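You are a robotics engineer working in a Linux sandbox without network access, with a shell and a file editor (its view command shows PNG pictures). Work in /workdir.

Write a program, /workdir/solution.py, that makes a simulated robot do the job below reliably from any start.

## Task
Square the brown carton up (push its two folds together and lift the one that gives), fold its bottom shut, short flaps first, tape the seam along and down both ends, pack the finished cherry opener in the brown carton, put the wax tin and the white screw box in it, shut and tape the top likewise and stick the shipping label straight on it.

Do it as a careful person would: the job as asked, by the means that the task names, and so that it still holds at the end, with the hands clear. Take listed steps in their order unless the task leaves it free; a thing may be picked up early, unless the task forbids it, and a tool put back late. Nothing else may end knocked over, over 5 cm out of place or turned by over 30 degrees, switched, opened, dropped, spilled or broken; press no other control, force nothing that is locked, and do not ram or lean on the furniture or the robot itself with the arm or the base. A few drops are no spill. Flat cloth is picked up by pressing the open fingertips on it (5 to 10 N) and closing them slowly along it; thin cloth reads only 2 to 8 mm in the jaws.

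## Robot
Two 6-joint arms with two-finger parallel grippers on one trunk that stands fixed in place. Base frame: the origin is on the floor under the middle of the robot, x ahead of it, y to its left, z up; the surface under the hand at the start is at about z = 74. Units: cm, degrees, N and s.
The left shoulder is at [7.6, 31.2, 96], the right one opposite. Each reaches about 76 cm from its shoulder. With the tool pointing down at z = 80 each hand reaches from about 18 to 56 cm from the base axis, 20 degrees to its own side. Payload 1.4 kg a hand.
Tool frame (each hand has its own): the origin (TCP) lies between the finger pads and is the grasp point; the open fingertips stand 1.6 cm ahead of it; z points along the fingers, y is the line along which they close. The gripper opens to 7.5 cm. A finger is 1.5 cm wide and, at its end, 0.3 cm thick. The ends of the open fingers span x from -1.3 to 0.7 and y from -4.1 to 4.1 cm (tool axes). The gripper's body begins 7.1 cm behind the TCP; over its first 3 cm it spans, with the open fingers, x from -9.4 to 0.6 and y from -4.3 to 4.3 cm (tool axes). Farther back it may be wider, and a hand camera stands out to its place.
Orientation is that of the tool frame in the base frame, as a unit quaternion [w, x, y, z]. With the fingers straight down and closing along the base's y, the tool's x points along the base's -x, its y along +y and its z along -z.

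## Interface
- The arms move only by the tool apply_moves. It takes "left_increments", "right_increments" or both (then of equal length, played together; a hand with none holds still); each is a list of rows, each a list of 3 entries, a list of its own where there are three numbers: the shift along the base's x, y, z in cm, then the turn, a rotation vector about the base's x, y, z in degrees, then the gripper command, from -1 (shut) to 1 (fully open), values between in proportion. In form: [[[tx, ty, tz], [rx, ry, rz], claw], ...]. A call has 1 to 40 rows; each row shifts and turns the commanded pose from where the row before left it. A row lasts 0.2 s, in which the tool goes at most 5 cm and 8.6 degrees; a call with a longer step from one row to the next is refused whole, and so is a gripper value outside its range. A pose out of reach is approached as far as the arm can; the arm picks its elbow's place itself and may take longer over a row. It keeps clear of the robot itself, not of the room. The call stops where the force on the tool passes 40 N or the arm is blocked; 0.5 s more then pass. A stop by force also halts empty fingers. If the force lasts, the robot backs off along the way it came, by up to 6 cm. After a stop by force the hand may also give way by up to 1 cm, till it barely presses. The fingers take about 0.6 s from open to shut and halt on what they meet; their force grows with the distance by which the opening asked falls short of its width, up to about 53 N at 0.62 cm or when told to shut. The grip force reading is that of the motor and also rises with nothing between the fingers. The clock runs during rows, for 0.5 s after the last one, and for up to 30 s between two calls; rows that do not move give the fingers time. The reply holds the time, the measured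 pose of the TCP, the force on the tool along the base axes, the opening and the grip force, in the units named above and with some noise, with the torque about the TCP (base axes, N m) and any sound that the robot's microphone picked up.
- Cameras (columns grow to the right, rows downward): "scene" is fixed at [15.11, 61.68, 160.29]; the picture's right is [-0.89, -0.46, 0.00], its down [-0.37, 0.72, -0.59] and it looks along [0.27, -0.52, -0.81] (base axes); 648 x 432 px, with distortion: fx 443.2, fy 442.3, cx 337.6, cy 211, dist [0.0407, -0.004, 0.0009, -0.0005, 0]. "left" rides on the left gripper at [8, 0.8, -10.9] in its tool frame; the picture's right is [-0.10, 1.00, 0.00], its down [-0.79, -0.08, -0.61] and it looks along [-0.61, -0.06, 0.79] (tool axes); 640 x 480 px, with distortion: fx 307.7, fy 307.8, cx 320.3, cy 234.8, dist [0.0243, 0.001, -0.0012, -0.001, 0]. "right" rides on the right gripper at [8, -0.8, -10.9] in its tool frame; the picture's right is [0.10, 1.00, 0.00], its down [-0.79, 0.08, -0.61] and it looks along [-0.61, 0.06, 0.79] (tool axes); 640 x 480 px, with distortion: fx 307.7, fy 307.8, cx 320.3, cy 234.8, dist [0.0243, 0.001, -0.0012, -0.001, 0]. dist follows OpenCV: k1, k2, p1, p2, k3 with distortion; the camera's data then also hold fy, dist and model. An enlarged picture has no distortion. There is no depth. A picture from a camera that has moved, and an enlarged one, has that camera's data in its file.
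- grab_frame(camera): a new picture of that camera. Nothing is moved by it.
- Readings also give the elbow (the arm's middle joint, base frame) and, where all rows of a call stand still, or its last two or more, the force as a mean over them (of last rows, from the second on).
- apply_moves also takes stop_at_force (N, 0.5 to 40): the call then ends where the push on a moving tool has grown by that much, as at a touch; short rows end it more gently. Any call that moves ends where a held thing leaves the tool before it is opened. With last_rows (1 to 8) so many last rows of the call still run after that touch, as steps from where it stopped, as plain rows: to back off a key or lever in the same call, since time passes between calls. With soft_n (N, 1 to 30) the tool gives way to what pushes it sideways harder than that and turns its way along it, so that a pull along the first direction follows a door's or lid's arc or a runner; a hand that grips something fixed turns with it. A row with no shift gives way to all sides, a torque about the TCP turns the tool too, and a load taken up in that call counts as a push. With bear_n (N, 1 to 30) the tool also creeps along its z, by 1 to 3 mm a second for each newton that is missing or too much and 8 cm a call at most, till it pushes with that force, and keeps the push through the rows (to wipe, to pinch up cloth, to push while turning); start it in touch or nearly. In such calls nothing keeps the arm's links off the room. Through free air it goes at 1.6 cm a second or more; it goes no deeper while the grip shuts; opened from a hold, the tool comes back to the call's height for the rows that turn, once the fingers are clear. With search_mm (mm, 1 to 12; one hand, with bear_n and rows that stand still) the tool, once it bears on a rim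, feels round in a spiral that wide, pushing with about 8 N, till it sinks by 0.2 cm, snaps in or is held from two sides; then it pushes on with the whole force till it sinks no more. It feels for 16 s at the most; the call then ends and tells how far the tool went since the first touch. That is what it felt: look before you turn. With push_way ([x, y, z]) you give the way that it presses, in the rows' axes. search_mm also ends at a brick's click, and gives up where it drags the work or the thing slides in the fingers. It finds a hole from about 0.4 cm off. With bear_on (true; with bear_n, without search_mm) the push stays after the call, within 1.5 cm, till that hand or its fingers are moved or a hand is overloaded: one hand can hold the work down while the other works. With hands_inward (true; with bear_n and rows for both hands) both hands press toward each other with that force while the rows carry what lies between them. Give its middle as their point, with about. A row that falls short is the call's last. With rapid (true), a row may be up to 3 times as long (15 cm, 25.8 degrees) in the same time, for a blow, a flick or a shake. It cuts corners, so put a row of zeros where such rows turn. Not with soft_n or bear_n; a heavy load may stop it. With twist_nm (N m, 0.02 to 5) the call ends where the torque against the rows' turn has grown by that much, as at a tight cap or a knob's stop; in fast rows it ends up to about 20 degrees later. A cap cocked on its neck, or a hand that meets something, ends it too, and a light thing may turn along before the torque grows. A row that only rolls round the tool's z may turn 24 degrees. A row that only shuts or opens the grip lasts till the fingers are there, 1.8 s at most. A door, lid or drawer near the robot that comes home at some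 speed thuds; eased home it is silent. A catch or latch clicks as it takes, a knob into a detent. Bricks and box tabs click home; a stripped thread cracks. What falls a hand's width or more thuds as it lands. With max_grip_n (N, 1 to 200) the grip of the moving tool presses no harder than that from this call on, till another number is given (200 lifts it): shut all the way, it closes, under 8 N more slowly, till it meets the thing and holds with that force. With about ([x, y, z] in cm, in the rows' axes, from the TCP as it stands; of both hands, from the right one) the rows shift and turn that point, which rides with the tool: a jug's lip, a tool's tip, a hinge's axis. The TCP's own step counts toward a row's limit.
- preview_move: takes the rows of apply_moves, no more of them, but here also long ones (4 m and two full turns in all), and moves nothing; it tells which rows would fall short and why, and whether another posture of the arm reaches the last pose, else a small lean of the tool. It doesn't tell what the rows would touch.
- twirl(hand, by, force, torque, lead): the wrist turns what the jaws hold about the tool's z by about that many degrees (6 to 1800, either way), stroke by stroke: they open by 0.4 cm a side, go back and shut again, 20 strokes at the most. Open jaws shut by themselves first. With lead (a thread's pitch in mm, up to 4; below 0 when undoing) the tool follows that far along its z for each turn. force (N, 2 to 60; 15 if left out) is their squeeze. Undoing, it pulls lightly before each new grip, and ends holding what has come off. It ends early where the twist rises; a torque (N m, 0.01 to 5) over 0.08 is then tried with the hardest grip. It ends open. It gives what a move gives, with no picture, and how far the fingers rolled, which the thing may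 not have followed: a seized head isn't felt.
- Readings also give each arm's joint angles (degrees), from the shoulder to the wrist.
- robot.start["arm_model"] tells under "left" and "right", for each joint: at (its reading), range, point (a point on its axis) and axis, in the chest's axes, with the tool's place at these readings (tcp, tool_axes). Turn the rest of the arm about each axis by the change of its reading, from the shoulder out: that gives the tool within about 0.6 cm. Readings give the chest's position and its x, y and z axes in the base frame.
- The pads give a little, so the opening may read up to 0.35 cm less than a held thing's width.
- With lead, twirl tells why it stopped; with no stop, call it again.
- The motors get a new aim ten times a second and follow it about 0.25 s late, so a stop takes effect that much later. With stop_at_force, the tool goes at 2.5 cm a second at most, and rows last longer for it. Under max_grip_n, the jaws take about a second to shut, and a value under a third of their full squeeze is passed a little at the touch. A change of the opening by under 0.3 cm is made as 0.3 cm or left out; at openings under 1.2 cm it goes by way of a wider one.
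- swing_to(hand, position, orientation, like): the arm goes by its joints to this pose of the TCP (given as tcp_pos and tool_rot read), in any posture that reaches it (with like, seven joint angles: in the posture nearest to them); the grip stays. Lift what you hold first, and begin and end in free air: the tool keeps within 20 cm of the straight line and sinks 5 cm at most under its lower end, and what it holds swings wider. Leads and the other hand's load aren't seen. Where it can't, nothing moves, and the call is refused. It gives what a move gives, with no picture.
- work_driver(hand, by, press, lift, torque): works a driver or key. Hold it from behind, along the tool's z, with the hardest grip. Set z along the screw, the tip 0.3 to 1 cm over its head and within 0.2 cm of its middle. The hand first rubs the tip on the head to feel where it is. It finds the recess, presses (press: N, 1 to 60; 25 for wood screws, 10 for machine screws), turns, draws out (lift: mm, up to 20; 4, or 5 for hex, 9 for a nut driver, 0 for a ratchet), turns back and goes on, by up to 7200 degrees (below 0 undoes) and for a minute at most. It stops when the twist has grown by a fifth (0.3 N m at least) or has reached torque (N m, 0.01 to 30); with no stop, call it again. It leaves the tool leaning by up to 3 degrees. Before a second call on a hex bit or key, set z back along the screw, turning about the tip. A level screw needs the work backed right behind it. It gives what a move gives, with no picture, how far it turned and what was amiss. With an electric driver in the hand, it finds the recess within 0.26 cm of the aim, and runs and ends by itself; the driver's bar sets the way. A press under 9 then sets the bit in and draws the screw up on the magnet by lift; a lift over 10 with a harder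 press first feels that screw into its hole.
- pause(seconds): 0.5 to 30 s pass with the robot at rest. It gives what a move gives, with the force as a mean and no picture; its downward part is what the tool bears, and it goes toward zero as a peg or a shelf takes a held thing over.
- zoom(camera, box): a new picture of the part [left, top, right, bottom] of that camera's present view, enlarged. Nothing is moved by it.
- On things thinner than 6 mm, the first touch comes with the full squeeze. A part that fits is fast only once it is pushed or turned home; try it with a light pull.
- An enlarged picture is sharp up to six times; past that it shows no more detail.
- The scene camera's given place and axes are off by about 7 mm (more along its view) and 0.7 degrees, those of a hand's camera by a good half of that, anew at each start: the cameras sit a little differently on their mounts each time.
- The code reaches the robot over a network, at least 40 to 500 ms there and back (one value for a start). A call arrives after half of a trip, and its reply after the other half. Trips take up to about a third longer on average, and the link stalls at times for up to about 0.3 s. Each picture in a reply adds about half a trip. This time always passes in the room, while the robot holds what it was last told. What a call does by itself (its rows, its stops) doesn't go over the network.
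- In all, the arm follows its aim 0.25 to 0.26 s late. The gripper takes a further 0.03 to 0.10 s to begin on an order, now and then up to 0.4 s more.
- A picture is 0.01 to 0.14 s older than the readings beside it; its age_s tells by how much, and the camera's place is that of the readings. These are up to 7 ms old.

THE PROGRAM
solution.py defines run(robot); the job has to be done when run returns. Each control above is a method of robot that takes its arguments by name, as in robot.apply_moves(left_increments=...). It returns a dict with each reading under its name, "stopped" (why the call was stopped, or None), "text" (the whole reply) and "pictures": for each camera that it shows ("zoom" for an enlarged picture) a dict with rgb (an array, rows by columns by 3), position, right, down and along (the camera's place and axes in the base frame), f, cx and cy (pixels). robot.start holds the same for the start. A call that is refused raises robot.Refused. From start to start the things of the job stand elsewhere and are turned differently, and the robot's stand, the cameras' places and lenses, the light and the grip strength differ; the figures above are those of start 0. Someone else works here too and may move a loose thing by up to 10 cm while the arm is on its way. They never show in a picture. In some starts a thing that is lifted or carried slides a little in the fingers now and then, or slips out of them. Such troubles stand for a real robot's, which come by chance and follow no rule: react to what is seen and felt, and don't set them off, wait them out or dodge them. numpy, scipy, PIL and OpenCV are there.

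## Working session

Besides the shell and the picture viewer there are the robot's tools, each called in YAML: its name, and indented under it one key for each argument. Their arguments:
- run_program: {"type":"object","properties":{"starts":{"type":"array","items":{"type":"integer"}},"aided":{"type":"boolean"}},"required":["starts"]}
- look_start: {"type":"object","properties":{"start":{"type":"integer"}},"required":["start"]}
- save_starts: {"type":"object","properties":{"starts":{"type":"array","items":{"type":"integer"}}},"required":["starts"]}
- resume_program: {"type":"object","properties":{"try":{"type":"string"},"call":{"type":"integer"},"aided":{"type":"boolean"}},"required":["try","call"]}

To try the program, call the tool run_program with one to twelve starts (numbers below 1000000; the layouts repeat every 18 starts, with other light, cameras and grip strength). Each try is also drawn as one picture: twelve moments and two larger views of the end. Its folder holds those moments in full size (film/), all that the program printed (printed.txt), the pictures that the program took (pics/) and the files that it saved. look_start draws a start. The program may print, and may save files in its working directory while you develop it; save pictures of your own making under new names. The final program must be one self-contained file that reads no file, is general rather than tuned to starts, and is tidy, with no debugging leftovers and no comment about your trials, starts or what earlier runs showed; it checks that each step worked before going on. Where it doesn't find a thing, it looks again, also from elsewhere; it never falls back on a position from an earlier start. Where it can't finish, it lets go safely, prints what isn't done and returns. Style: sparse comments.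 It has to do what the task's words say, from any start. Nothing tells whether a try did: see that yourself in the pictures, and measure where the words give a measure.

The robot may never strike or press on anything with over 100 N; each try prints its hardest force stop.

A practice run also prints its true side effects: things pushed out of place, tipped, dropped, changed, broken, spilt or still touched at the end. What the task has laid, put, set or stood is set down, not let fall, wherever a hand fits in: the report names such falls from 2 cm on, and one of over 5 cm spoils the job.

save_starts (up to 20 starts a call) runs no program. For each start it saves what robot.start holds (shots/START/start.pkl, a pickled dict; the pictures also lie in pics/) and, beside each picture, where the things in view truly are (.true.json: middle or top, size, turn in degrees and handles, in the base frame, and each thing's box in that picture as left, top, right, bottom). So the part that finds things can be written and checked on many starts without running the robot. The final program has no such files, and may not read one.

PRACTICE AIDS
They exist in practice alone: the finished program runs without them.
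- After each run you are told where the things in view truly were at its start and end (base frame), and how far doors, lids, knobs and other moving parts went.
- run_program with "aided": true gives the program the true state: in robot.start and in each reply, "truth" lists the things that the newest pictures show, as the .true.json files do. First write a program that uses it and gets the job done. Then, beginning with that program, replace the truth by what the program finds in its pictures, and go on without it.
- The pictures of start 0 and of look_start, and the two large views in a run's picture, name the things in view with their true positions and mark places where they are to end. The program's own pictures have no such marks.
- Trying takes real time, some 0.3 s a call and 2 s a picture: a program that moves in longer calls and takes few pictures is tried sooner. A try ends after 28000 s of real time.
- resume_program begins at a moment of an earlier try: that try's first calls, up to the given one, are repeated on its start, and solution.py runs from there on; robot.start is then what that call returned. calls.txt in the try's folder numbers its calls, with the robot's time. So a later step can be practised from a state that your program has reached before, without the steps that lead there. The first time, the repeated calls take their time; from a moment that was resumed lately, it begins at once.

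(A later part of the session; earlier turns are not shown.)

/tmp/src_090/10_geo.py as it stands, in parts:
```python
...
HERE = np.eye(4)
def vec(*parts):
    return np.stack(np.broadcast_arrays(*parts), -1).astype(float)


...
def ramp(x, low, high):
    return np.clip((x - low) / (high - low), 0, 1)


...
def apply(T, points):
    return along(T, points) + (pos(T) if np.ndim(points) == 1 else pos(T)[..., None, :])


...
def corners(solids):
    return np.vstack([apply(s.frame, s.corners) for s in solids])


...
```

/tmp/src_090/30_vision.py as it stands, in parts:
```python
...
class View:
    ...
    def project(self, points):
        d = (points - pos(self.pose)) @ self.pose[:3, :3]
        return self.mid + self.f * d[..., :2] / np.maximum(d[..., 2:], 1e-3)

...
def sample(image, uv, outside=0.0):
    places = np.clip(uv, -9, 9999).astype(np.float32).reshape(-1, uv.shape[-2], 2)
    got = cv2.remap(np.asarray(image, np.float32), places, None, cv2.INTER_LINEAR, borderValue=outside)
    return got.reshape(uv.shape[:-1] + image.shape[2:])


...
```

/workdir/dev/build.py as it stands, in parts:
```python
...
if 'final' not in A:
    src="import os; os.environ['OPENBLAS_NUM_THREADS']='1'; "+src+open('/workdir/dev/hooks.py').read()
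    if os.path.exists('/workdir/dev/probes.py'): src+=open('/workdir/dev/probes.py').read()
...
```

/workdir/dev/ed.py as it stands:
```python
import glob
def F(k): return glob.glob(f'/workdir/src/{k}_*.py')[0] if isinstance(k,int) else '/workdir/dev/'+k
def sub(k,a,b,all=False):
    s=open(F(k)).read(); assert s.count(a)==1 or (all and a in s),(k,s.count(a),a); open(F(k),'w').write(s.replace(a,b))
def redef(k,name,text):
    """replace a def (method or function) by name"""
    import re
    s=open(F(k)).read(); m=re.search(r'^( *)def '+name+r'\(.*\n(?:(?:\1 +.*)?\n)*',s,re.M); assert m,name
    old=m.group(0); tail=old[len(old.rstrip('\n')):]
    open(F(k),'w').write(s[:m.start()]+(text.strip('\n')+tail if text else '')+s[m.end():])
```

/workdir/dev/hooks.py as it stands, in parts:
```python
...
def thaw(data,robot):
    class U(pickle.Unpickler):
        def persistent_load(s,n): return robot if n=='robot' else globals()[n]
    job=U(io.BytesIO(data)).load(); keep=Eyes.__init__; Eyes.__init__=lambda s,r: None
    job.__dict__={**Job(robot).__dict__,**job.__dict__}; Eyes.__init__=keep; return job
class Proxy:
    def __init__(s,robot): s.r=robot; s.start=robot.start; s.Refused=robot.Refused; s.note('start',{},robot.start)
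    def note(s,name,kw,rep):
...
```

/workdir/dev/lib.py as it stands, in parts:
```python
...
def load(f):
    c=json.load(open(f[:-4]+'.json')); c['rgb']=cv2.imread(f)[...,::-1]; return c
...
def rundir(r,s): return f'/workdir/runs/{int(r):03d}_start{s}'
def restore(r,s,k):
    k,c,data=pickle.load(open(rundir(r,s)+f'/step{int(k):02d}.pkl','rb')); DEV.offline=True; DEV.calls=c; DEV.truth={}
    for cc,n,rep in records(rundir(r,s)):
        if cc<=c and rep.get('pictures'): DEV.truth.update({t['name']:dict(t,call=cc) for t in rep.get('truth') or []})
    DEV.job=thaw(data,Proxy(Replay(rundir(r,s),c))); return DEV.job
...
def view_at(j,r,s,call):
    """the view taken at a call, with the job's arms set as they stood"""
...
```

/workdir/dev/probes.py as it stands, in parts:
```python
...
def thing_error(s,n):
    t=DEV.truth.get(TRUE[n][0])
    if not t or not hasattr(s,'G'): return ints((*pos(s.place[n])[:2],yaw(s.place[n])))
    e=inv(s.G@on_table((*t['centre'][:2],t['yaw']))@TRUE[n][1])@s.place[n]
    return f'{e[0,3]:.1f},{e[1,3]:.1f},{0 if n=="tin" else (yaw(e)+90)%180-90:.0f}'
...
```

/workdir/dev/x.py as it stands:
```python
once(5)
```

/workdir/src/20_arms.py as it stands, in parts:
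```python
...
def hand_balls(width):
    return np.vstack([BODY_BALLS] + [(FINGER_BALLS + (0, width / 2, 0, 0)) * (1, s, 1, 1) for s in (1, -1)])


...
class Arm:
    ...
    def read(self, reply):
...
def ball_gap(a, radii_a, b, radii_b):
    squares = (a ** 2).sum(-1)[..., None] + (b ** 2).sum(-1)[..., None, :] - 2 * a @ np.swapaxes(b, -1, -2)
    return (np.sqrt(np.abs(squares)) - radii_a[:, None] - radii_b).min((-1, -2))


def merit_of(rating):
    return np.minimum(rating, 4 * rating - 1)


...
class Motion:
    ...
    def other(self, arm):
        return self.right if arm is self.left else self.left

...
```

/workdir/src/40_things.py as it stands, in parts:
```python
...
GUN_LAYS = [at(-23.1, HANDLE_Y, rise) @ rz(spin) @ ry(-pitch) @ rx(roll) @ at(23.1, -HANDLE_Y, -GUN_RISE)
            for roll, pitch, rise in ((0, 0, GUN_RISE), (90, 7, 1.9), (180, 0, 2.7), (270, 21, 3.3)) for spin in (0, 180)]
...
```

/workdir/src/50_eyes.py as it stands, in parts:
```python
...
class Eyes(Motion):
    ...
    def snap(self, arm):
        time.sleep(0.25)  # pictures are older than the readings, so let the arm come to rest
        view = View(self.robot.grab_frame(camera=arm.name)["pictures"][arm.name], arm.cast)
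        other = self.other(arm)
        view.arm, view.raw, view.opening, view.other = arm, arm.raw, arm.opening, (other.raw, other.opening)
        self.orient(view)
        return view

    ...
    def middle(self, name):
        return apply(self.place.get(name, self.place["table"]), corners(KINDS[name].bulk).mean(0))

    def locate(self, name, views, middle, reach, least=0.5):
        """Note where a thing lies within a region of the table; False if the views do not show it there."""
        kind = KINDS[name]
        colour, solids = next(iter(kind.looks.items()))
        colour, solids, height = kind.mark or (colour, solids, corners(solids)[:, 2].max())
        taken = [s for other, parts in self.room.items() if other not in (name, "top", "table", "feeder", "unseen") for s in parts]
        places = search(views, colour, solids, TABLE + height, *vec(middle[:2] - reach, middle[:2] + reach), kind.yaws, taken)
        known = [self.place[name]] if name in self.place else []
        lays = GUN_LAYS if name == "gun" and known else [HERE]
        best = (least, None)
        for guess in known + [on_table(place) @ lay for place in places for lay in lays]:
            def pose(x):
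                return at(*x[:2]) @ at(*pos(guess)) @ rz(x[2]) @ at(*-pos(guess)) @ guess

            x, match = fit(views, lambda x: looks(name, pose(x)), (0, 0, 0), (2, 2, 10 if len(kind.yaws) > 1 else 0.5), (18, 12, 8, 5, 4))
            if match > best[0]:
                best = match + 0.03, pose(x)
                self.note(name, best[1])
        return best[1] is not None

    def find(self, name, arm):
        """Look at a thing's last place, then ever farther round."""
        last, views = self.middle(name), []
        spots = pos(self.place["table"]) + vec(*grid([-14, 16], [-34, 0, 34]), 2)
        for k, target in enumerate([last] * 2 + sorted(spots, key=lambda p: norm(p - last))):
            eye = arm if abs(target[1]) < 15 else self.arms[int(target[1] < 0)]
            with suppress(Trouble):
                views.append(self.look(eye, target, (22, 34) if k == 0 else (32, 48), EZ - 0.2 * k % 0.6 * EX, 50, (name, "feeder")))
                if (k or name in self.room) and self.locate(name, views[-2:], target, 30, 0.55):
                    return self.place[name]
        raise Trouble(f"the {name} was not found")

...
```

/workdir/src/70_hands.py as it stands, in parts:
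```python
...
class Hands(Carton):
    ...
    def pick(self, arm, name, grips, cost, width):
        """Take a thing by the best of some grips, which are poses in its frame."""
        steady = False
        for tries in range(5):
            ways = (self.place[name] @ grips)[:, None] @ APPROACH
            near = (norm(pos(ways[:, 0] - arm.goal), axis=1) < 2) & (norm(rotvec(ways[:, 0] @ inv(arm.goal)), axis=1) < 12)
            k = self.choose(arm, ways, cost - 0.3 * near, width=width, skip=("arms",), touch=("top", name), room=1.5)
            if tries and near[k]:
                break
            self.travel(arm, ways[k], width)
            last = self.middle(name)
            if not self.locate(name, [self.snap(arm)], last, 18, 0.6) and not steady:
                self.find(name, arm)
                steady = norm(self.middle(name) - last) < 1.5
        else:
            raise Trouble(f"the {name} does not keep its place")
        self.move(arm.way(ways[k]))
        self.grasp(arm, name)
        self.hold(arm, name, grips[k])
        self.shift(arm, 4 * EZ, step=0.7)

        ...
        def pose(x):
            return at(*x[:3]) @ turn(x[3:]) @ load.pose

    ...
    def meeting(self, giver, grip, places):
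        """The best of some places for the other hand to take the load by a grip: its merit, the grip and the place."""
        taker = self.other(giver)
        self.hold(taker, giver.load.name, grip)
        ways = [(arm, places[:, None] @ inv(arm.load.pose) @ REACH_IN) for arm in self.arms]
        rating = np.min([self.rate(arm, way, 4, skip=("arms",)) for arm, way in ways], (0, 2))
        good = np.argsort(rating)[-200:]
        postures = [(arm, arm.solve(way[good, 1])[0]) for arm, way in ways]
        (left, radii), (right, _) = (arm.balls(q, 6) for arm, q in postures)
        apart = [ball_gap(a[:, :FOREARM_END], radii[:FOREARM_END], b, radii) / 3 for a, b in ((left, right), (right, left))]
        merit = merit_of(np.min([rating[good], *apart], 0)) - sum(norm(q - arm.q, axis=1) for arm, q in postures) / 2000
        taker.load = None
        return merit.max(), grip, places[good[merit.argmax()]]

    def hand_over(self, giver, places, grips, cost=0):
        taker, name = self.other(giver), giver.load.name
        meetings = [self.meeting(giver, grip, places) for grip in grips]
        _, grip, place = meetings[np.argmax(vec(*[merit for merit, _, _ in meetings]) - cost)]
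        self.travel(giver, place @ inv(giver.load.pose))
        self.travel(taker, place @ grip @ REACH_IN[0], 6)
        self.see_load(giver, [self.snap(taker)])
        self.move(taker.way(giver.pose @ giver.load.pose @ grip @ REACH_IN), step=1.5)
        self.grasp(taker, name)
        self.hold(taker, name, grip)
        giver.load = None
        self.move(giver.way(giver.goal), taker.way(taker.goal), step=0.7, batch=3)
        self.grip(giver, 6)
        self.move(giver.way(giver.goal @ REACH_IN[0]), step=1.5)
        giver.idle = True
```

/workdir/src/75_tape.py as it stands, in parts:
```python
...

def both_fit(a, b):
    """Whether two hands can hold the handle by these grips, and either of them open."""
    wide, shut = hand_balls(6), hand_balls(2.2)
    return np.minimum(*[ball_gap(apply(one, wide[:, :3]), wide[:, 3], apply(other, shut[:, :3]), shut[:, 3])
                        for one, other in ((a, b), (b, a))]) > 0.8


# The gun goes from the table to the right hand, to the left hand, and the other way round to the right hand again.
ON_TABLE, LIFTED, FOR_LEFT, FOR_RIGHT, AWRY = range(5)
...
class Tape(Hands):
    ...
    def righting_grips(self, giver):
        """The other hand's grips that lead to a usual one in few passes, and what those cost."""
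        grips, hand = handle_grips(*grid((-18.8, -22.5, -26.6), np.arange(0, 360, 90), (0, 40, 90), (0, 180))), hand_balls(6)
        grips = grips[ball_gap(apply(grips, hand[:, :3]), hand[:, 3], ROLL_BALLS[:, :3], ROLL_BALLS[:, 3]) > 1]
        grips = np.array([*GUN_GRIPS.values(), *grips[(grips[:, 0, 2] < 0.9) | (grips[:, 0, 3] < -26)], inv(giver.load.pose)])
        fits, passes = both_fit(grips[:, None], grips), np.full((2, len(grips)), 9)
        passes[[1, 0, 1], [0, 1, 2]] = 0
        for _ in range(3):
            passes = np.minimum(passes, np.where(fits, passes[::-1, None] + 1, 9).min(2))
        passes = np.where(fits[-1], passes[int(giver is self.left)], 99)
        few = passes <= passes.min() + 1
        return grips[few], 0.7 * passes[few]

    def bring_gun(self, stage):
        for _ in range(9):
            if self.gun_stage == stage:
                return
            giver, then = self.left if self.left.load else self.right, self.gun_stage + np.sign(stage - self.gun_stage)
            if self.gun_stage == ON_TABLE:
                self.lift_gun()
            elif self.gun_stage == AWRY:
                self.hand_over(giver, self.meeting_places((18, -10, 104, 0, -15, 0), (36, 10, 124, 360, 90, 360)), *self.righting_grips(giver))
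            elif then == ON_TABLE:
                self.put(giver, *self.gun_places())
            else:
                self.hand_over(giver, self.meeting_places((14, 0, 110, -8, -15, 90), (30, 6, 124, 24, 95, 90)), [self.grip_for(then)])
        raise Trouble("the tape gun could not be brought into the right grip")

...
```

```bash
cd /workdir && python3 - <<'E'
exec(open('/workdir/dev/ed.py').read())
sub(70,'''    def hand_over(self, giver, places, grips, cost=0):
        taker, name = self.other(giver), giver.load.name
        meetings = [self.meeting(giver, grip, places) for grip in grips]
        _, grip, place = meetings[np.argmax(vec(*[merit for merit, _, _ in meetings]) - cost)]
''','''    def hand_over(self, giver, places, grips):
        taker, name = self.other(giver), giver.load.name
        _, grip, place = max((self.meeting(giver, grip, places) for grip in grips), key=lambda option: option[0])
''')
sub(70,"merit = merit_of(np.min([rating[good], *apart], 0)) -","merit = np.min([rating[good], *apart], 0) -")
sub(75,'''"""The other hand's grips that lead to a usual one in few passes, and what those cost."""''','''"""The other hand's grips that lead to a usual one in the fewest passes."""''')
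sub(75,'''        few = passes <= passes.min() + 1
        return grips[few], 0.7 * passes[few]''','''        return grips[passes == passes.min()]''')
sub(75,"*self.righting_grips(giver))","self.righting_grips(giver))")
redef(75,'both_fit','''
def both_fit(a, b):
    """Whether two hands can hold the handle by these grips and open, without their wrists twisting too far."""
    wide, shut = hand_balls(6), hand_balls(2.2)
    gaps = [ball_gap(apply(one, wide[:, :3]), wide[:, 3], apply(other, shut[:, :3]), shut[:, 3]) for one, other in ((a, b), (b, a))]
    alike = (a * b).sum(-2)
    return (np.minimum(*gaps) > 0.8) & ((alike[..., 0] > -0.85) | (alike[..., 2] < -0.4))
''')
E
dev/both dev/t2.py 2>&1 | cut -c1-200;  python3 dev/build.py x.py x3.py from=90:50:5
```

```text
0 lay2 43 -40 109: pick r(-22 z-3 0 8 x1) >0.87 l(-27 z9 0 0 x0) >0.82 r(-19 z0 0 -9 x1) >0.90 l(-27 z0 0 9 x1) >0.91 r(-20 z0 0 -9 x-1) False | 108s cpu3
1 lay3 31 -35 358: choose:r-1.4(carton@0) !! no room choose<pick<<lambda><_<<lambda><<lambda><_<<lambda><lift_gun<bring_gun | 0s cpu0
2 lay2 34 -33 235: pick r(-22 z-3 0 8 x1) >0.90 l(-27 z9 0 0 x0) >0.67 r(-19 z0 0 -9 x1) >0.91 l(-27 z0 0 9 x1) >0.89 r(-22 z0 0 -9 x-1) False | 105s cpu4
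3 lay2 34 -34 91: pick r(-22 z0 0 9 x1) >0.87 l(-27 z9 0 0 x0) >0.58 r(-19 z0 0 -9 x1) >0.90 l(-27 z0 0 9 x1) >0.89 r(-20 z0 0 -9 x-1) False | 113s cpu4
4 lay0 46 27 345: pick l(-22 z0 0 -9 x-1) >0.59 r(-19 z0 0 9 x1) >0.88 l(-27 z6 -7 0 x1) >0.85 r(-22 z0 0 -9 x-1) >0.94 l(-27 z0 0 9 x1) >0.98 r(-21 z0 0 -9 x-1) False | 129s cpu4
5 lay0 50 -33 219: pick r(-22 z-2 0 -9 x1) >0.65 l(-27 z0 0 9 x1) >0.88 r(-22 z0 0 -9 x-1) False | 69s cpu2
6 lay3 43 -29 237: choose:r-0.1(carton@1) pick r(-24 z-3 8 -2 x1) >0.58 l(-27 z0 -9 0 x1) >0.89 r(-19 z6 7 0 x-1) >0.12 l(-27 z0 0 9 x1) >0.83 r(-22 z0 0 -9 x-1) False | 112s cpu2
7 lay2 49 25 191: pick l(-22 z-3 0 8 x1) >0.88 r(-19 z0 0 -9 x1) >0.95 l(-27 z0 0 9 x1) >0.89 r(-20 z0 0 -9 x-1) False | 84s cpu2
8 lay0 45 -36 209: pick r(-22 z-4 0 -8 x1) >0.88 l(-27 z0 0 9 x1) >0.11 r(-21 z-4 0 -8 x-1) False | 66s cpu2
9 lay1 46 26 177: pick l(-22 z-2 -9 0 x1) >0.84 r(-19 z6 7 0 x-1) >0.52 l(-27 z0 0 9 x1) >0.82 r(-22 z0 0 -9 x-1) False | 97s cpu3
10 lay3 29 -33 35: pick r(-22 z0 9 0 x-1) >0.83 l(-27 z6 -7 0 x1) >-0.02 r(-22 z0 0 -9 x-1) >0.91 l(-27 z0 0 9 x1) >0.98 r(-21 z0 0 -9 x-1) False | 107s cpu5
11 lay0 45 -37 138: pick r(-22 z-2 0 -9 x1) >0.88 l(-27 z0 0 9 x1) >0.90 r(-22 z0 0 -9 x-1) False | 69s cpu2
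12 lay3 44 30 236: choose:l-0.3(table@1) !! no room choose<pick<<lambda><_<<lambda><<lambda><_<<lambda><lift_gun<bring_gun | 0s cpu0
13 lay0 44 -26 26: pick r(-22 z0 0 -9 x-1) >0.85 l(-27 z0 0 9 x1) >0.99 r(-20 z-1 0 -9 x-1) False | 62s cpu3
14 lay0 39 -38 153: pick r(-22 z-2 0 -9 x1) >0.89 l(-27 z0 0 9 x1) >0.90 r(-22 z0 0 -9 x-1) False | 65s cpu1
15 lay1 46 -21 194: choose:r-0.4(joint@0 q3) !! no room choose<pick<<lambda><_<<lambda><<lambda><_<<lambda><lift_gun<bring_gun | 0s cpu0
16 lay3 41 17 177: pick l(-22 z-3 8 0 x1) >0.39 r(-19 z6 -7 0 x-1) >0.93 l(-27 z0 0 9 x1) >0.88 r(-22 z0 0 -9 x-1) False | 82s cpu2
17 lay1 44 -38 157: choose:r-0.3(label@1) !! no room choose<pick<<lambda><_<<lambda><<lambda><_<<lambda><lift_gun<bring_gun | 0s cpu0
resume 090_start50 call 168
2186 lines
```

resume_program:
  try: "090_start50"
  call: 168
  aided: true

```text
start 50: the program ran to its end; ended at 372 s after 2 calls; force stops 0; side effects: none; picture: runs/091_start50/film.png
truly, at the start (base frame, cm): brown carton middle [35.8, 0.5, 74.2], turned -96.0 degrees; finished cherry opener middle [40.0, 30.8, 76.0], turned 174.0 degrees; brown carton inside top [30.3, 1.1, 82.6], turned -96.0 degrees; wax tin middle [60.0, 28.8, 75.1], turned -141.0 degrees; white screw box middle [63.5, 18.6, 75.0], turned 111.0 degrees; shipping label middle [63.3, -39.1, 81.5], turned -77.0 degrees; brown carton back wall middle [34.0, -15.9, 75.1], turned to 178.0 degrees (shut 90.0, open 0.0); brown carton back bottom flap middle [23.8, -14.8, 75.1], turned to 0.0 degrees (shut 90.0, open 0.0); brown carton back top flap middle [44.1, -17.0, 75.1], turned to 0.0 degrees (shut 90.0, open 0.0); brown carton left wall middle [36.5, 7.2, 74.9], turned to 2.0 degrees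 (shut 90.0, open 0.0); brown carton left bottom flap middle [26.7, 8.3, 74.9], turned to 0.0 degrees (shut 90.0, open 0.0); brown carton front bottom flap middle [25.6, 1.6, 74.2], turned to 0.0 degrees (shut 90.0, open 0.0); brown carton front top flap middle [46.0, -0.6, 74.2], turned to 0.0 degrees (shut 90.0, open 0.0); brown carton left top flap middle [46.3, 6.1, 74.9], turned to 0.0 degrees (shut 90.0, open 0.0); blue tape gun middle [40.4, -42.6, 76.9], turned 10.0 degrees; leaflet middle [70.1, -8.3, 87.3], turned -90.0 degrees
truly, at the end (base frame, cm): brown carton middle [28.8, 1.1, 88.4], turned -101.0 degrees; finished cherry opener middle [40.0, 30.8, 76.0], turned 174.0 degrees; brown carton inside top [37.1, -0.5, 93.9], turned -101.0 degrees; wax tin middle [60.0, 28.8, 75.1], turned -141.0 degrees; white screw box middle [63.5, 18.6, 75.0], turned 111.0 degrees; shipping label middle [63.3, -39.1, 81.5], turned -77.0 degrees; blue tape gun middle [40.4, -42.6, 76.9], turned 10.0 degrees; brown carton left bottom flap middle [39.2, 10.2, 93.5], turned to 98.3 degrees (shut 90.0, open 0.0); brown carton front bottom flap middle [32.1, 0.5, 97.0], turned to 53.5 degrees (shut 90.0, open 0.0); brown carton left wall middle [40.1, 14.3, 88.4], turned to 89.2 degrees (shut 90.0, open 0.0); brown carton back bottom flap middle [42.0, -1.7, 97.0], turned to 53.4 degrees (shut 90.0, open 0.0); brown carton right top flap middle [34.1, -15.5, 78.5], turned to -0.0 degrees (shut 90.0, open 0.0); brown carton back wall middle [45.3, -2.4, 88.4], turned to 90.8 degrees (shut 90.0, open 0.0); label feeder middle [65.9, -38.5, 77.7], turned -77.0 degrees; brown carton right bottom flap middle [35.0, -11.5, 93.5], turned to 98.3 degrees (shut 90.0, open 0.0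); brown carton left top flap middle [40.1, 14.3, 78.5], turned to 0.0 degrees (shut 90.0, open 0.0)
truly, parts that move: brown carton back wall turns from 90 (shut) to 0 (open) degrees: 178 at the start, 47.3 to 178 on the way, 90.8 at the end; brown carton back bottom flap turns from 90 (shut) to 0 (open) degrees: 0 at the start, 0 to 90.6 on the way, 53.4 at the end; brown carton back top flap turns from 90 (shut) to 0 (open) degrees: 0 at the start, 0 to 6.5 on the way, 1.8 at the end; brown carton left wall turns from 90 (shut) to 0 (open) degrees: 2 at the start, 2 to 132.7 on the way, 89.2 at the end; brown carton left bottom flap turns from 90 (shut) to 0 (open) degrees: 0 at the start, 0 to 163.5 on the way, 98.3 at the end; brown carton front bottom flap turns from 90 (shut) to 0 (open) degrees: 0 at the start, 0 to 90.7 on the way, 53.5 at the end; brown carton front top flap turns from 90 (shut) to 0 (open) degrees: 0 at the start, -1.2 to 0.9 on the way, 0.9 at the end; brown carton left top flap turns from 90 (shut) to 0 (open) degrees: 0 at the start, 0 to 0 on the way, 0 at the end
```

```bash
cd /workdir && cat runs/091_start50/printed.txt | cut -c1-200 | head -30
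```

```text
#170 locate gun -45.8,6.4,0
, in run
    if DEV.start: k=DEV.start(job,k)
                    ~~~~~~~~~^^^^^^^
  File "solution.py", line 2178, in start
    drop(job,*d)
    ~~~~^^^^^^^^
  File "solution.py", line 2164, in drop
    job.bring_gun(arm_stage); a=job.left if job.left.load else job.right
    ~~~~~~~~~~~~~^^^^^^^^^^^
  File "solution.py", line 1586, in bring_gun
    self.lift_gun()
    ~~~~~~~~~~~~~^^
  File "solution.py", line 1554, in lift_gun
    self.pick(arm, "gun", *how)
    ~~~~~~~~~^^^^^^^^^^^^^^^^^^
  File "solution.py", line 2070, in <lambda>
    old=getattr(cls,name); setattr(cls,name,lambda s,*a,**k: f(lambda: old(s,*a,**k),s,*a,**k))
                                                             ~^^^^^^^^^^^^^^^^^^^^^^^^^^^^^^^^
  File "solution.py", line 2154, in _
    go(); g=inv(a.load.pose); say(f' #{DEV.calls} picked {n} {a.name[0]} t{np.degrees(np.arccos(-g[2,2])):.0f} y{yaw(g):.0f} w{a.opening}',ints(a.felt()),pos(a.pose-a.goal)); return g
    ~~^^
  File "solution.py", line 2070, in <lambda>
    old=getattr(cls,name); setattr(cls,name,lambda s,*a,**k: f(lambda: old(s,*a,**k),s,*a,**k))
                                                                       ~~~^^^^^^^^^^
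  File "solution.py", line 1416, in pick
    k = self.choose(arm, ways, cost - 0.3 * near, width=width, skip=("arms",), touch=("top", name), room=1.5)
  File "solution.py", line 455, in choose
    raise Trouble(f"the {arm.name} hand has no room to work")
<run_path>.Trouble: the right hand has no room to work
```

```bash
cd /workdir && python3 - <<'E'
exec(open('/workdir/dev/ed.py').read())
sub(50,'''        lays = GUN_LAYS if name == "gun" and known else [HERE]
        best = (least, None)
''','''        lays, best = [HERE], (least, None)
        if name == "gun" and known:
            lays = [max(GUN_LAYS, key=lambda lay: lay[2, :3] @ known[0][2, :3])] if name in self.room else GUN_LAYS
''')
sub(50,'''            if match > best[0]:
''','''            framed = np.max([1 - sample(view.rim, view.project(apply(pose(x), corners(kind.bulk))), 1.0) for view in views], 0)
            match *= ramp(framed.mean(), 0.2, 0.55)
            if match > best[0]:
''')
E
cat > dev/d1.py <<'E'
exec(open('/workdir/dev/lib.py').read())
say=lambda *a: None
M=[]
def fit(*a,old=fit,**k): r=old(*a,**k); M.append(r[1]); return r
for r,s in ((90,71),(90,50),(90,51),(90,52),(90,37),(89,8),(89,11),(89,12),(89,13),(84,2),(84,4),(84,7),(83,0),(90,10)):
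    out=[]; k=0
    for l in open(rundir(r,s)+'/printed.txt'):
        if l.startswith('== ') and l.split()[1].isdigit(): k=int(l.split()[1]); j=None
        if ' locate ' in l and k:
            c,n=int(l.split()[0][1:]),l.split()[2]; j=j or restore(r,s,k); v=view_at(j,r,s,c); M.clear()
            ok=j.locate(n,[v],j.middle(n),18,.6); e=thing_error(j,n) if ok else 'False'
            if not ok or max(abs(float(x)) for x in e.split(',')[:2])>.9 or max(M)<.75: out.append(f'{n}#{c} {l.split()[3]}>{e} m{M[0]:.2f}/{max(M):.2f}')
    print(r,s,*out)
E
dev/py dev/d1.py
```

```text
90 71
90 50 opener#352 -0.7,0.4,-1>-0.7,0.4,-1 m0.68/0.68 box#407 0.2,-0.2,-1>0.2,-0.3,-0 m0.67/0.69
90 51 box#422 -0.1,1.2,2>-0.1,1.2,2 m1.00/1.00
90 52 opener#353 -0.8,0.5,-1>-0.9,0.5,-1 m0.67/0.69
90 37
89 8
89 11 box#406 False>False m0.58/0.58
89 12
89 13 opener#353 -0.4,0.3,-1>-0.4,0.3,-1 m0.72/0.72
84 2 box#476 -0.0,1.1,2>-0.0,1.1,2 m0.87/0.87
84 4 box#419 False>False m0.58/0.58 box#423 False>False m0.55/0.55 box#427 False>False m0.54/0.55 box#431 -0.0,-0.1,-0>-0.0,-0.1,-0 m0.62/0.62
84 7 opener#414 -0.2,-0.3,-0>-0.2,-0.3,-0 m0.73/0.74 opener#416 False>False m0.57/0.59 opener#418 -0.4,-0.1,-1>-0.4,-0.1,-1 m0.66/0.68 opener#420 0.1,-0.2,-0>False m0.07/0.70 opener#422 False>False m0.12/0.52 opener#424 -0.2,-0.2,-1>-0.2,-0.2,-1 m0.08/0.72 opener#426 False>False m0.53/0.55 opener#428 -0.1,-0.2,-1>-0.1,-0.2,-1 m0.71/0.71 opener#430 False>False m0.55/0.55 opener#443 False>False m0.55/0.55 opener#445 -0.2,-0.2,-0>-0.2,-0.2,-0 m0.75/0.75 opener#447 -0.6,-0.2,-1>-0.6,-0.2,-1 m0.62/0.62 tin#475 -0.3,-0.0,0>-0.3,-0.0,0 m0.62/0.62
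83 0 tin#392 False>False m0.00/0.00 tin#394 False>False m0.00/0.00 tin#396 False>False m0.00/0.00 tin#398 -0.0,0.3,0>False m0.00/0.00 tin#400 -0.2,0.0,0>False m0.00/0.00 box#428 0.4,1.3,3>0.4,1.3,3 m0.00/0.91 box#430 0.4,1.2,2>0.4,1.2,2 m0.93/0.96
90 10 gun#200 -0.3,0.2,1>-0.3,0.2,1 m0.66/0.66
```

```bash
cd /workdir && python3 - <<'E'
exec(open('/workdir/dev/ed.py').read())
sub(70,"[self.snap(arm)], last, 18, 0.6)","[self.snap(arm)], last, 18)")
sub(50,"views[-2:], target, 30, 0.55)","views[-2:], target, 30)")
E
python3 dev/build.py x.py x3.py from=90:50:5
```

```text
resume 090_start50 call 168
2189 lines
```

resume_program:
  try: "090_start50"
  call: 168
  aided: true

```text
start 50: the program ran to its end; ended at 377 s after 5 calls; force stops 0; side effects: tape gun is still touched; picture: runs/092_start50/film.png
truly, at the start (base frame, cm): brown carton middle [35.8, 0.5, 74.2], turned -96.0 degrees; finished cherry opener middle [40.0, 30.8, 76.0], turned 174.0 degrees; brown carton inside top [30.3, 1.1, 82.6], turned -96.0 degrees; wax tin middle [60.0, 28.8, 75.1], turned -141.0 degrees; white screw box middle [63.5, 18.6, 75.0], turned 111.0 degrees; shipping label middle [63.3, -39.1, 81.5], turned -77.0 degrees; brown carton back wall middle [34.0, -15.9, 75.1], turned to 178.0 degrees (shut 90.0, open 0.0); brown carton back bottom flap middle [23.8, -14.8, 75.1], turned to 0.0 degrees (shut 90.0, open 0.0); brown carton back top flap middle [44.1, -17.0, 75.1], turned to 0.0 degrees (shut 90.0, open 0.0); brown carton left wall middle [36.5, 7.2, 74.9], turned to 2.0 degrees (shut 90.0, open 0.0); brown carton left bottom flap middle [26.7, 8.3, 74.9], turned to 0.0 degrees (shut 90.0, open 0.0); brown carton front bottom flap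 middle [25.6, 1.6, 74.2], turned to 0.0 degrees (shut 90.0, open 0.0); brown carton front top flap middle [46.0, -0.6, 74.2], turned to 0.0 degrees (shut 90.0, open 0.0); brown carton left top flap middle [46.3, 6.1, 74.9], turned to 0.0 degrees (shut 90.0, open 0.0); blue tape gun middle [40.4, -42.6, 76.9], turned 10.0 degrees; leaflet middle [70.1, -8.3, 87.3], turned -90.0 degrees
truly, at the end (base frame, cm): brown carton middle [28.8, 1.1, 88.4], turned -101.0 degrees; finished cherry opener middle [40.0, 30.8, 76.0], turned 174.0 degrees; brown carton inside top [37.1, -0.5, 93.9], turned -101.0 degrees; wax tin middle [60.0, 28.8, 75.1], turned -141.0 degrees; white screw box middle [63.5, 18.6, 75.0], turned 111.0 degrees; shipping label middle [63.3, -39.1, 81.5], turned -77.0 degrees; blue tape gun middle [40.4, -42.5, 76.9], turned 10.0 degrees; brown carton left bottom flap middle [39.2, 10.2, 93.5], turned to 98.3 degrees (shut 90.0, open 0.0); brown carton front bottom flap middle [32.1, 0.5, 97.0], turned to 53.5 degrees (shut 90.0, open 0.0); brown carton left wall middle [40.1, 14.3, 88.4], turned to 89.2 degrees (shut 90.0, open 0.0); brown carton back bottom flap middle [42.0, -1.7, 97.0], turned to 53.4 degrees (shut 90.0, open 0.0); brown carton right top flap middle [34.1, -15.5, 78.5], turned to -0.0 degrees (shut 90.0, open 0.0); brown carton right wall middle [34.1, -15.5, 88.4], turned to 89.2 degrees (shut 90.0, open 0.0); brown carton back wall middle [45.3, -2.4, 88.4], turned to 90.8 degrees (shut 90.0, open 0.0); label feeder middle [65.9, -38.5, 77.7], turned -77.0 degrees; brown carton right bottom flap middle [35.0, -11.5, 93.5], turned to 98.3 degrees (shut 90.0, open 0.0)
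truly, parts that move: brown carton back wall turns from 90 (shut) to 0 (open) degrees: 178 at the start, 90.8 to 178 on the way, 90.8 at the end; brown carton back bottom flap turns from 90 (shut) to 0 (open) degrees: 0 at the start, 0 to 53.4 on the way, 53.4 at the end; brown carton back top flap turns from 90 (shut) to 0 (open) degrees: 0 at the start, 0 to 1.8 on the way, 1.8 at the end; brown carton left wall turns from 90 (shut) to 0 (open) degrees: 2 at the start, 2 to 89.2 on the way, 89.2 at the end; brown carton left bottom flap turns from 90 (shut) to 0 (open) degrees: 0 at the start, 0 to 98.3 on the way, 98.3 at the end; brown carton front bottom flap turns from 90 (shut) to 0 (open) degrees: 0 at the start, 0 to 53.5 on the way, 53.5 at the end; brown carton front top flap turns from 90 (shut) to 0 (open) degrees: 0 at the start, 0 to 0.9 on the way, 0.9 at the end; brown carton left top flap turns from 90 (shut) to 0 (open) degrees: 0 at the start, 0 to 0 on the way, 0 at the end
```

```bash
cd /workdir && cat runs/092_start50/printed.txt | cut -c1-200 | head -90
```

```text
#170 locate gun 0.5,-0.2,0
^^^^^^^
  File "solution.py", line 2157, in _
    go(); g=inv(a.load.pose); say(f' #{DEV.calls} picked {n} {a.name[0]} t{np.degrees(np.arccos(-g[2,2])):.0f} y{yaw(g):.0f} w{a.opening}',ints(a.felt()),pos(a.pose-a.goal)); return g
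    ~~^^
  File "solution.py", line 2073, in <lambda>
    old=getattr(cls,name); setattr(cls,name,lambda s,*a,**k: f(lambda: old(s,*a,**k),s,*a,**k))
                                                                       ~~~^^^^^^^^^^
  File "solution.py", line 1431, in pick
    self.hold(arm, name, grips[k])
    ~~~~~~~~~^^^^^^^^^^^^^^^^^^^^^
  File "solution.py", line 1604, in hold
    self.gun_home, self.gun_in_use = self.place[name] if self.gun_astray() else self.gun_home, True
                                                         ~~~~~~~~~~~~~~~^^
  File "solution.py", line 1608, in gun_astray
    moved = inv(self.gun_home) @ self.place["gun"]
            ~~~^^^^^^^^^^^^^^^
    _assert_stacked_square(a)
    ~~~~~~~~~~~~~~~~~~~~~~^^^
    raise LinAlgError('%d-dimensional array given. Array must be '
            'at least two-dimensional' % a.ndim)
numpy.linalg.LinAlgError: 0-dimensional array given. Array must be at least two-dimensional

                                                                                                                                                                                                        
```

```bash
cd /workdir && python3 - <<'E'
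exec(open('/workdir/dev/ed.py').read())
sub('hooks.py',"Eyes.__init__=keep; return job","Eyes.__init__=keep\n    if job.gun_home is None: job.gun_home=HERE\n    return job")
E
python3 dev/build.py x.py x3.py from=90:50:5
```

```text
resume 090_start50 call 168
2191 lines
```

resume_program:
  try: "090_start50"
  call: 168
  aided: true

```text
start 50: the program ran to its end; ended at 573 s after 120 calls; force stops 0; side effects: none; picture: runs/093_start50/film.png
truly, at the start (base frame, cm): brown carton middle [35.8, 0.5, 74.2], turned -96.0 degrees; finished cherry opener middle [40.0, 30.8, 76.0], turned 174.0 degrees; brown carton inside top [30.3, 1.1, 82.6], turned -96.0 degrees; wax tin middle [60.0, 28.8, 75.1], turned -141.0 degrees; white screw box middle [63.5, 18.6, 75.0], turned 111.0 degrees; shipping label middle [63.3, -39.1, 81.5], turned -77.0 degrees; brown carton back wall middle [34.0, -15.9, 75.1], turned to 178.0 degrees (shut 90.0, open 0.0); brown carton back bottom flap middle [23.8, -14.8, 75.1], turned to 0.0 degrees (shut 90.0, open 0.0); brown carton back top flap middle [44.1, -17.0, 75.1], turned to 0.0 degrees (shut 90.0, open 0.0); brown carton left wall middle [36.5, 7.2, 74.9], turned to 2.0 degrees (shut 90.0, open 0.0); brown carton left bottom flap middle [26.7, 8.3, 74.9], turned to 0.0 degrees (shut 90.0, open 0.0); brown carton front bottom flap middle [25.6, 1.6, 74.2], turned to 0.0 degrees (shut 90.0, open 0.0); brown carton front top flap middle [46.0, -0.6, 74.2], turned to 0.0 degrees (shut 90.0, open 0.0); brown carton left top flap middle [46.3, 6.1, 74.9], turned to 0.0 degrees (shut 90.0, open 0.0); blue tape gun middle [40.4, -42.6, 76.9], turned 10.0 degrees; leaflet middle [70.1, -8.3,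 87.3], turned -90.0 degrees
truly, at the end (base frame, cm): brown carton middle [28.8, 1.1, 88.4], turned -101.0 degrees; finished cherry opener middle [40.0, 30.8, 76.0], turned 174.0 degrees; brown carton inside top [37.1, -0.5, 93.9], turned -101.0 degrees; wax tin middle [60.0, 28.8, 75.1], turned -141.0 degrees; white screw box middle [63.5, 18.6, 75.0], turned 111.0 degrees; shipping label middle [63.3, -39.1, 81.5], turned -77.0 degrees; brown carton left wall middle [40.1, 14.3, 88.4], turned to 89.2 degrees (shut 90.0, open 0.0); brown carton left bottom flap middle [39.2, 10.2, 93.5], turned to 98.3 degrees (shut 90.0, open 0.0); label feeder middle [65.9, -38.5, 77.7], turned -77.0 degrees; brown carton left top flap middle [40.1, 14.3, 78.5], turned to 0.0 degrees (shut 90.0, open 0.0); brown carton back bottom flap middle [42.0, -1.7, 97.0], turned to 53.4 degrees (shut 90.0, open 0.0); brown carton right bottom flap middle [35.0, -11.5, 93.5], turned to 98.3 degrees (shut 90.0, open 0.0); brown carton back wall middle [45.3, -2.4, 88.4], turned to 90.8 degrees (shut 90.0, open 0.0); wax rag middle [53.5, 59.3, 90.1], its own corners [[42.7, 69.8, 90.1], [42.8, 49.1, 90.1], [63.7, 49.1, 90.1], [63.6, 69.9, 90.1]], 100% lying open; brown carton front bottom flap middle [32.1, 0.5, 97.0], turned to 53.5 degrees (shut 90.0, open 0.0); blue tape gun middle [31.3, 28.5, 79.3], turned -172.0 degrees
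truly, parts that move: brown carton back wall turns from 90 (shut) to 0 (open) degrees: 178 at the start, 90.8 to 178 on the way, 90.8 at the end; brown carton back bottom flap turns from 90 (shut) to 0 (open) degrees: 0 at the start, 0 to 53.4 on the way, 53.4 at the end; brown carton back top flap turns from 90 (shut) to 0 (open) degrees: 0 at the start, 0 to 1.8 on the way, 1.8 at the end; brown carton left wall turns from 90 (shut) to 0 (open) degrees: 2 at the start, 2 to 89.2 on the way, 89.2 at the end; brown carton left bottom flap turns from 90 (shut) to 0 (open) degrees: 0 at the start, 0 to 98.3 on the way, 98.3 at the end; brown carton front bottom flap turns from 90 (shut) to 0 (open) degrees: 0 at the start, 0 to 53.5 on the way, 53.5 at the end; brown carton front top flap turns from 90 (shut) to 0 (open) degrees: 0 at the start, 0 to 0.9 on the way, 0.9 at the end; brown carton left top flap turns from 90 (shut) to 0 (open) degrees: 0 at the start, 0 to 0 on the way, 0 at the end
```

```bash
cd /workdir && cat runs/093_start50/printed.txt | cut -c1-200 | head -90
```

```text
#170 locate gun 0.3,-0.4,0
#174 picked gun r t0 y0 w2.18 0 0 2 [-0.2 0. -0.6]
#178 load r [-0.2 0.2 -0.1] [0.3 0.8 0.3] m1.00 roller [0.7 11.9 27.1] e [0.4 0.5 -0.4]
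#185 passed l(-27 z0 0 9 x1) o2.18
#189 !! the gun slipped move<grip
dropped {'centre': [31.3, 28.5, 79.3], 'yaw': -172.0, 'tilt': 174, 'call': 193}
#197 locate gun False
#199 locate gun False
#201 locate gun False
#203 locate gun False
#205 locate gun False
#207 locate gun False
#209 locate gun False
#209 !! the gun was not found find<step
#216 locate gun False
#218 locate gun False
#220 locate gun False
#222 locate gun False
#224 locate gun False
#226 locate gun False
#228 locate gun False
#228 !! the gun was not found find<step
#235 locate gun False
#237 locate gun False
#239 locate gun False
#241 locate gun False
#243 locate gun False
#245 locate gun False
#247 locate gun False
#247 !! the gun was not found find<step
#254 locate gun False
#256 locate gun False
#258 locate gun False
#260 locate gun False
#262 locate gun False
#264 locate gun False
#266 locate gun False
#266 !! the gun was not found find<step
#273 locate gun False
#275 locate gun False
#277 locate gun False
#279 locate gun False
#281 locate gun False
#283 locate gun False
#285 locate gun False
#285 !! the gun was not found find<step
                                                                                                                                                                                                        
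```

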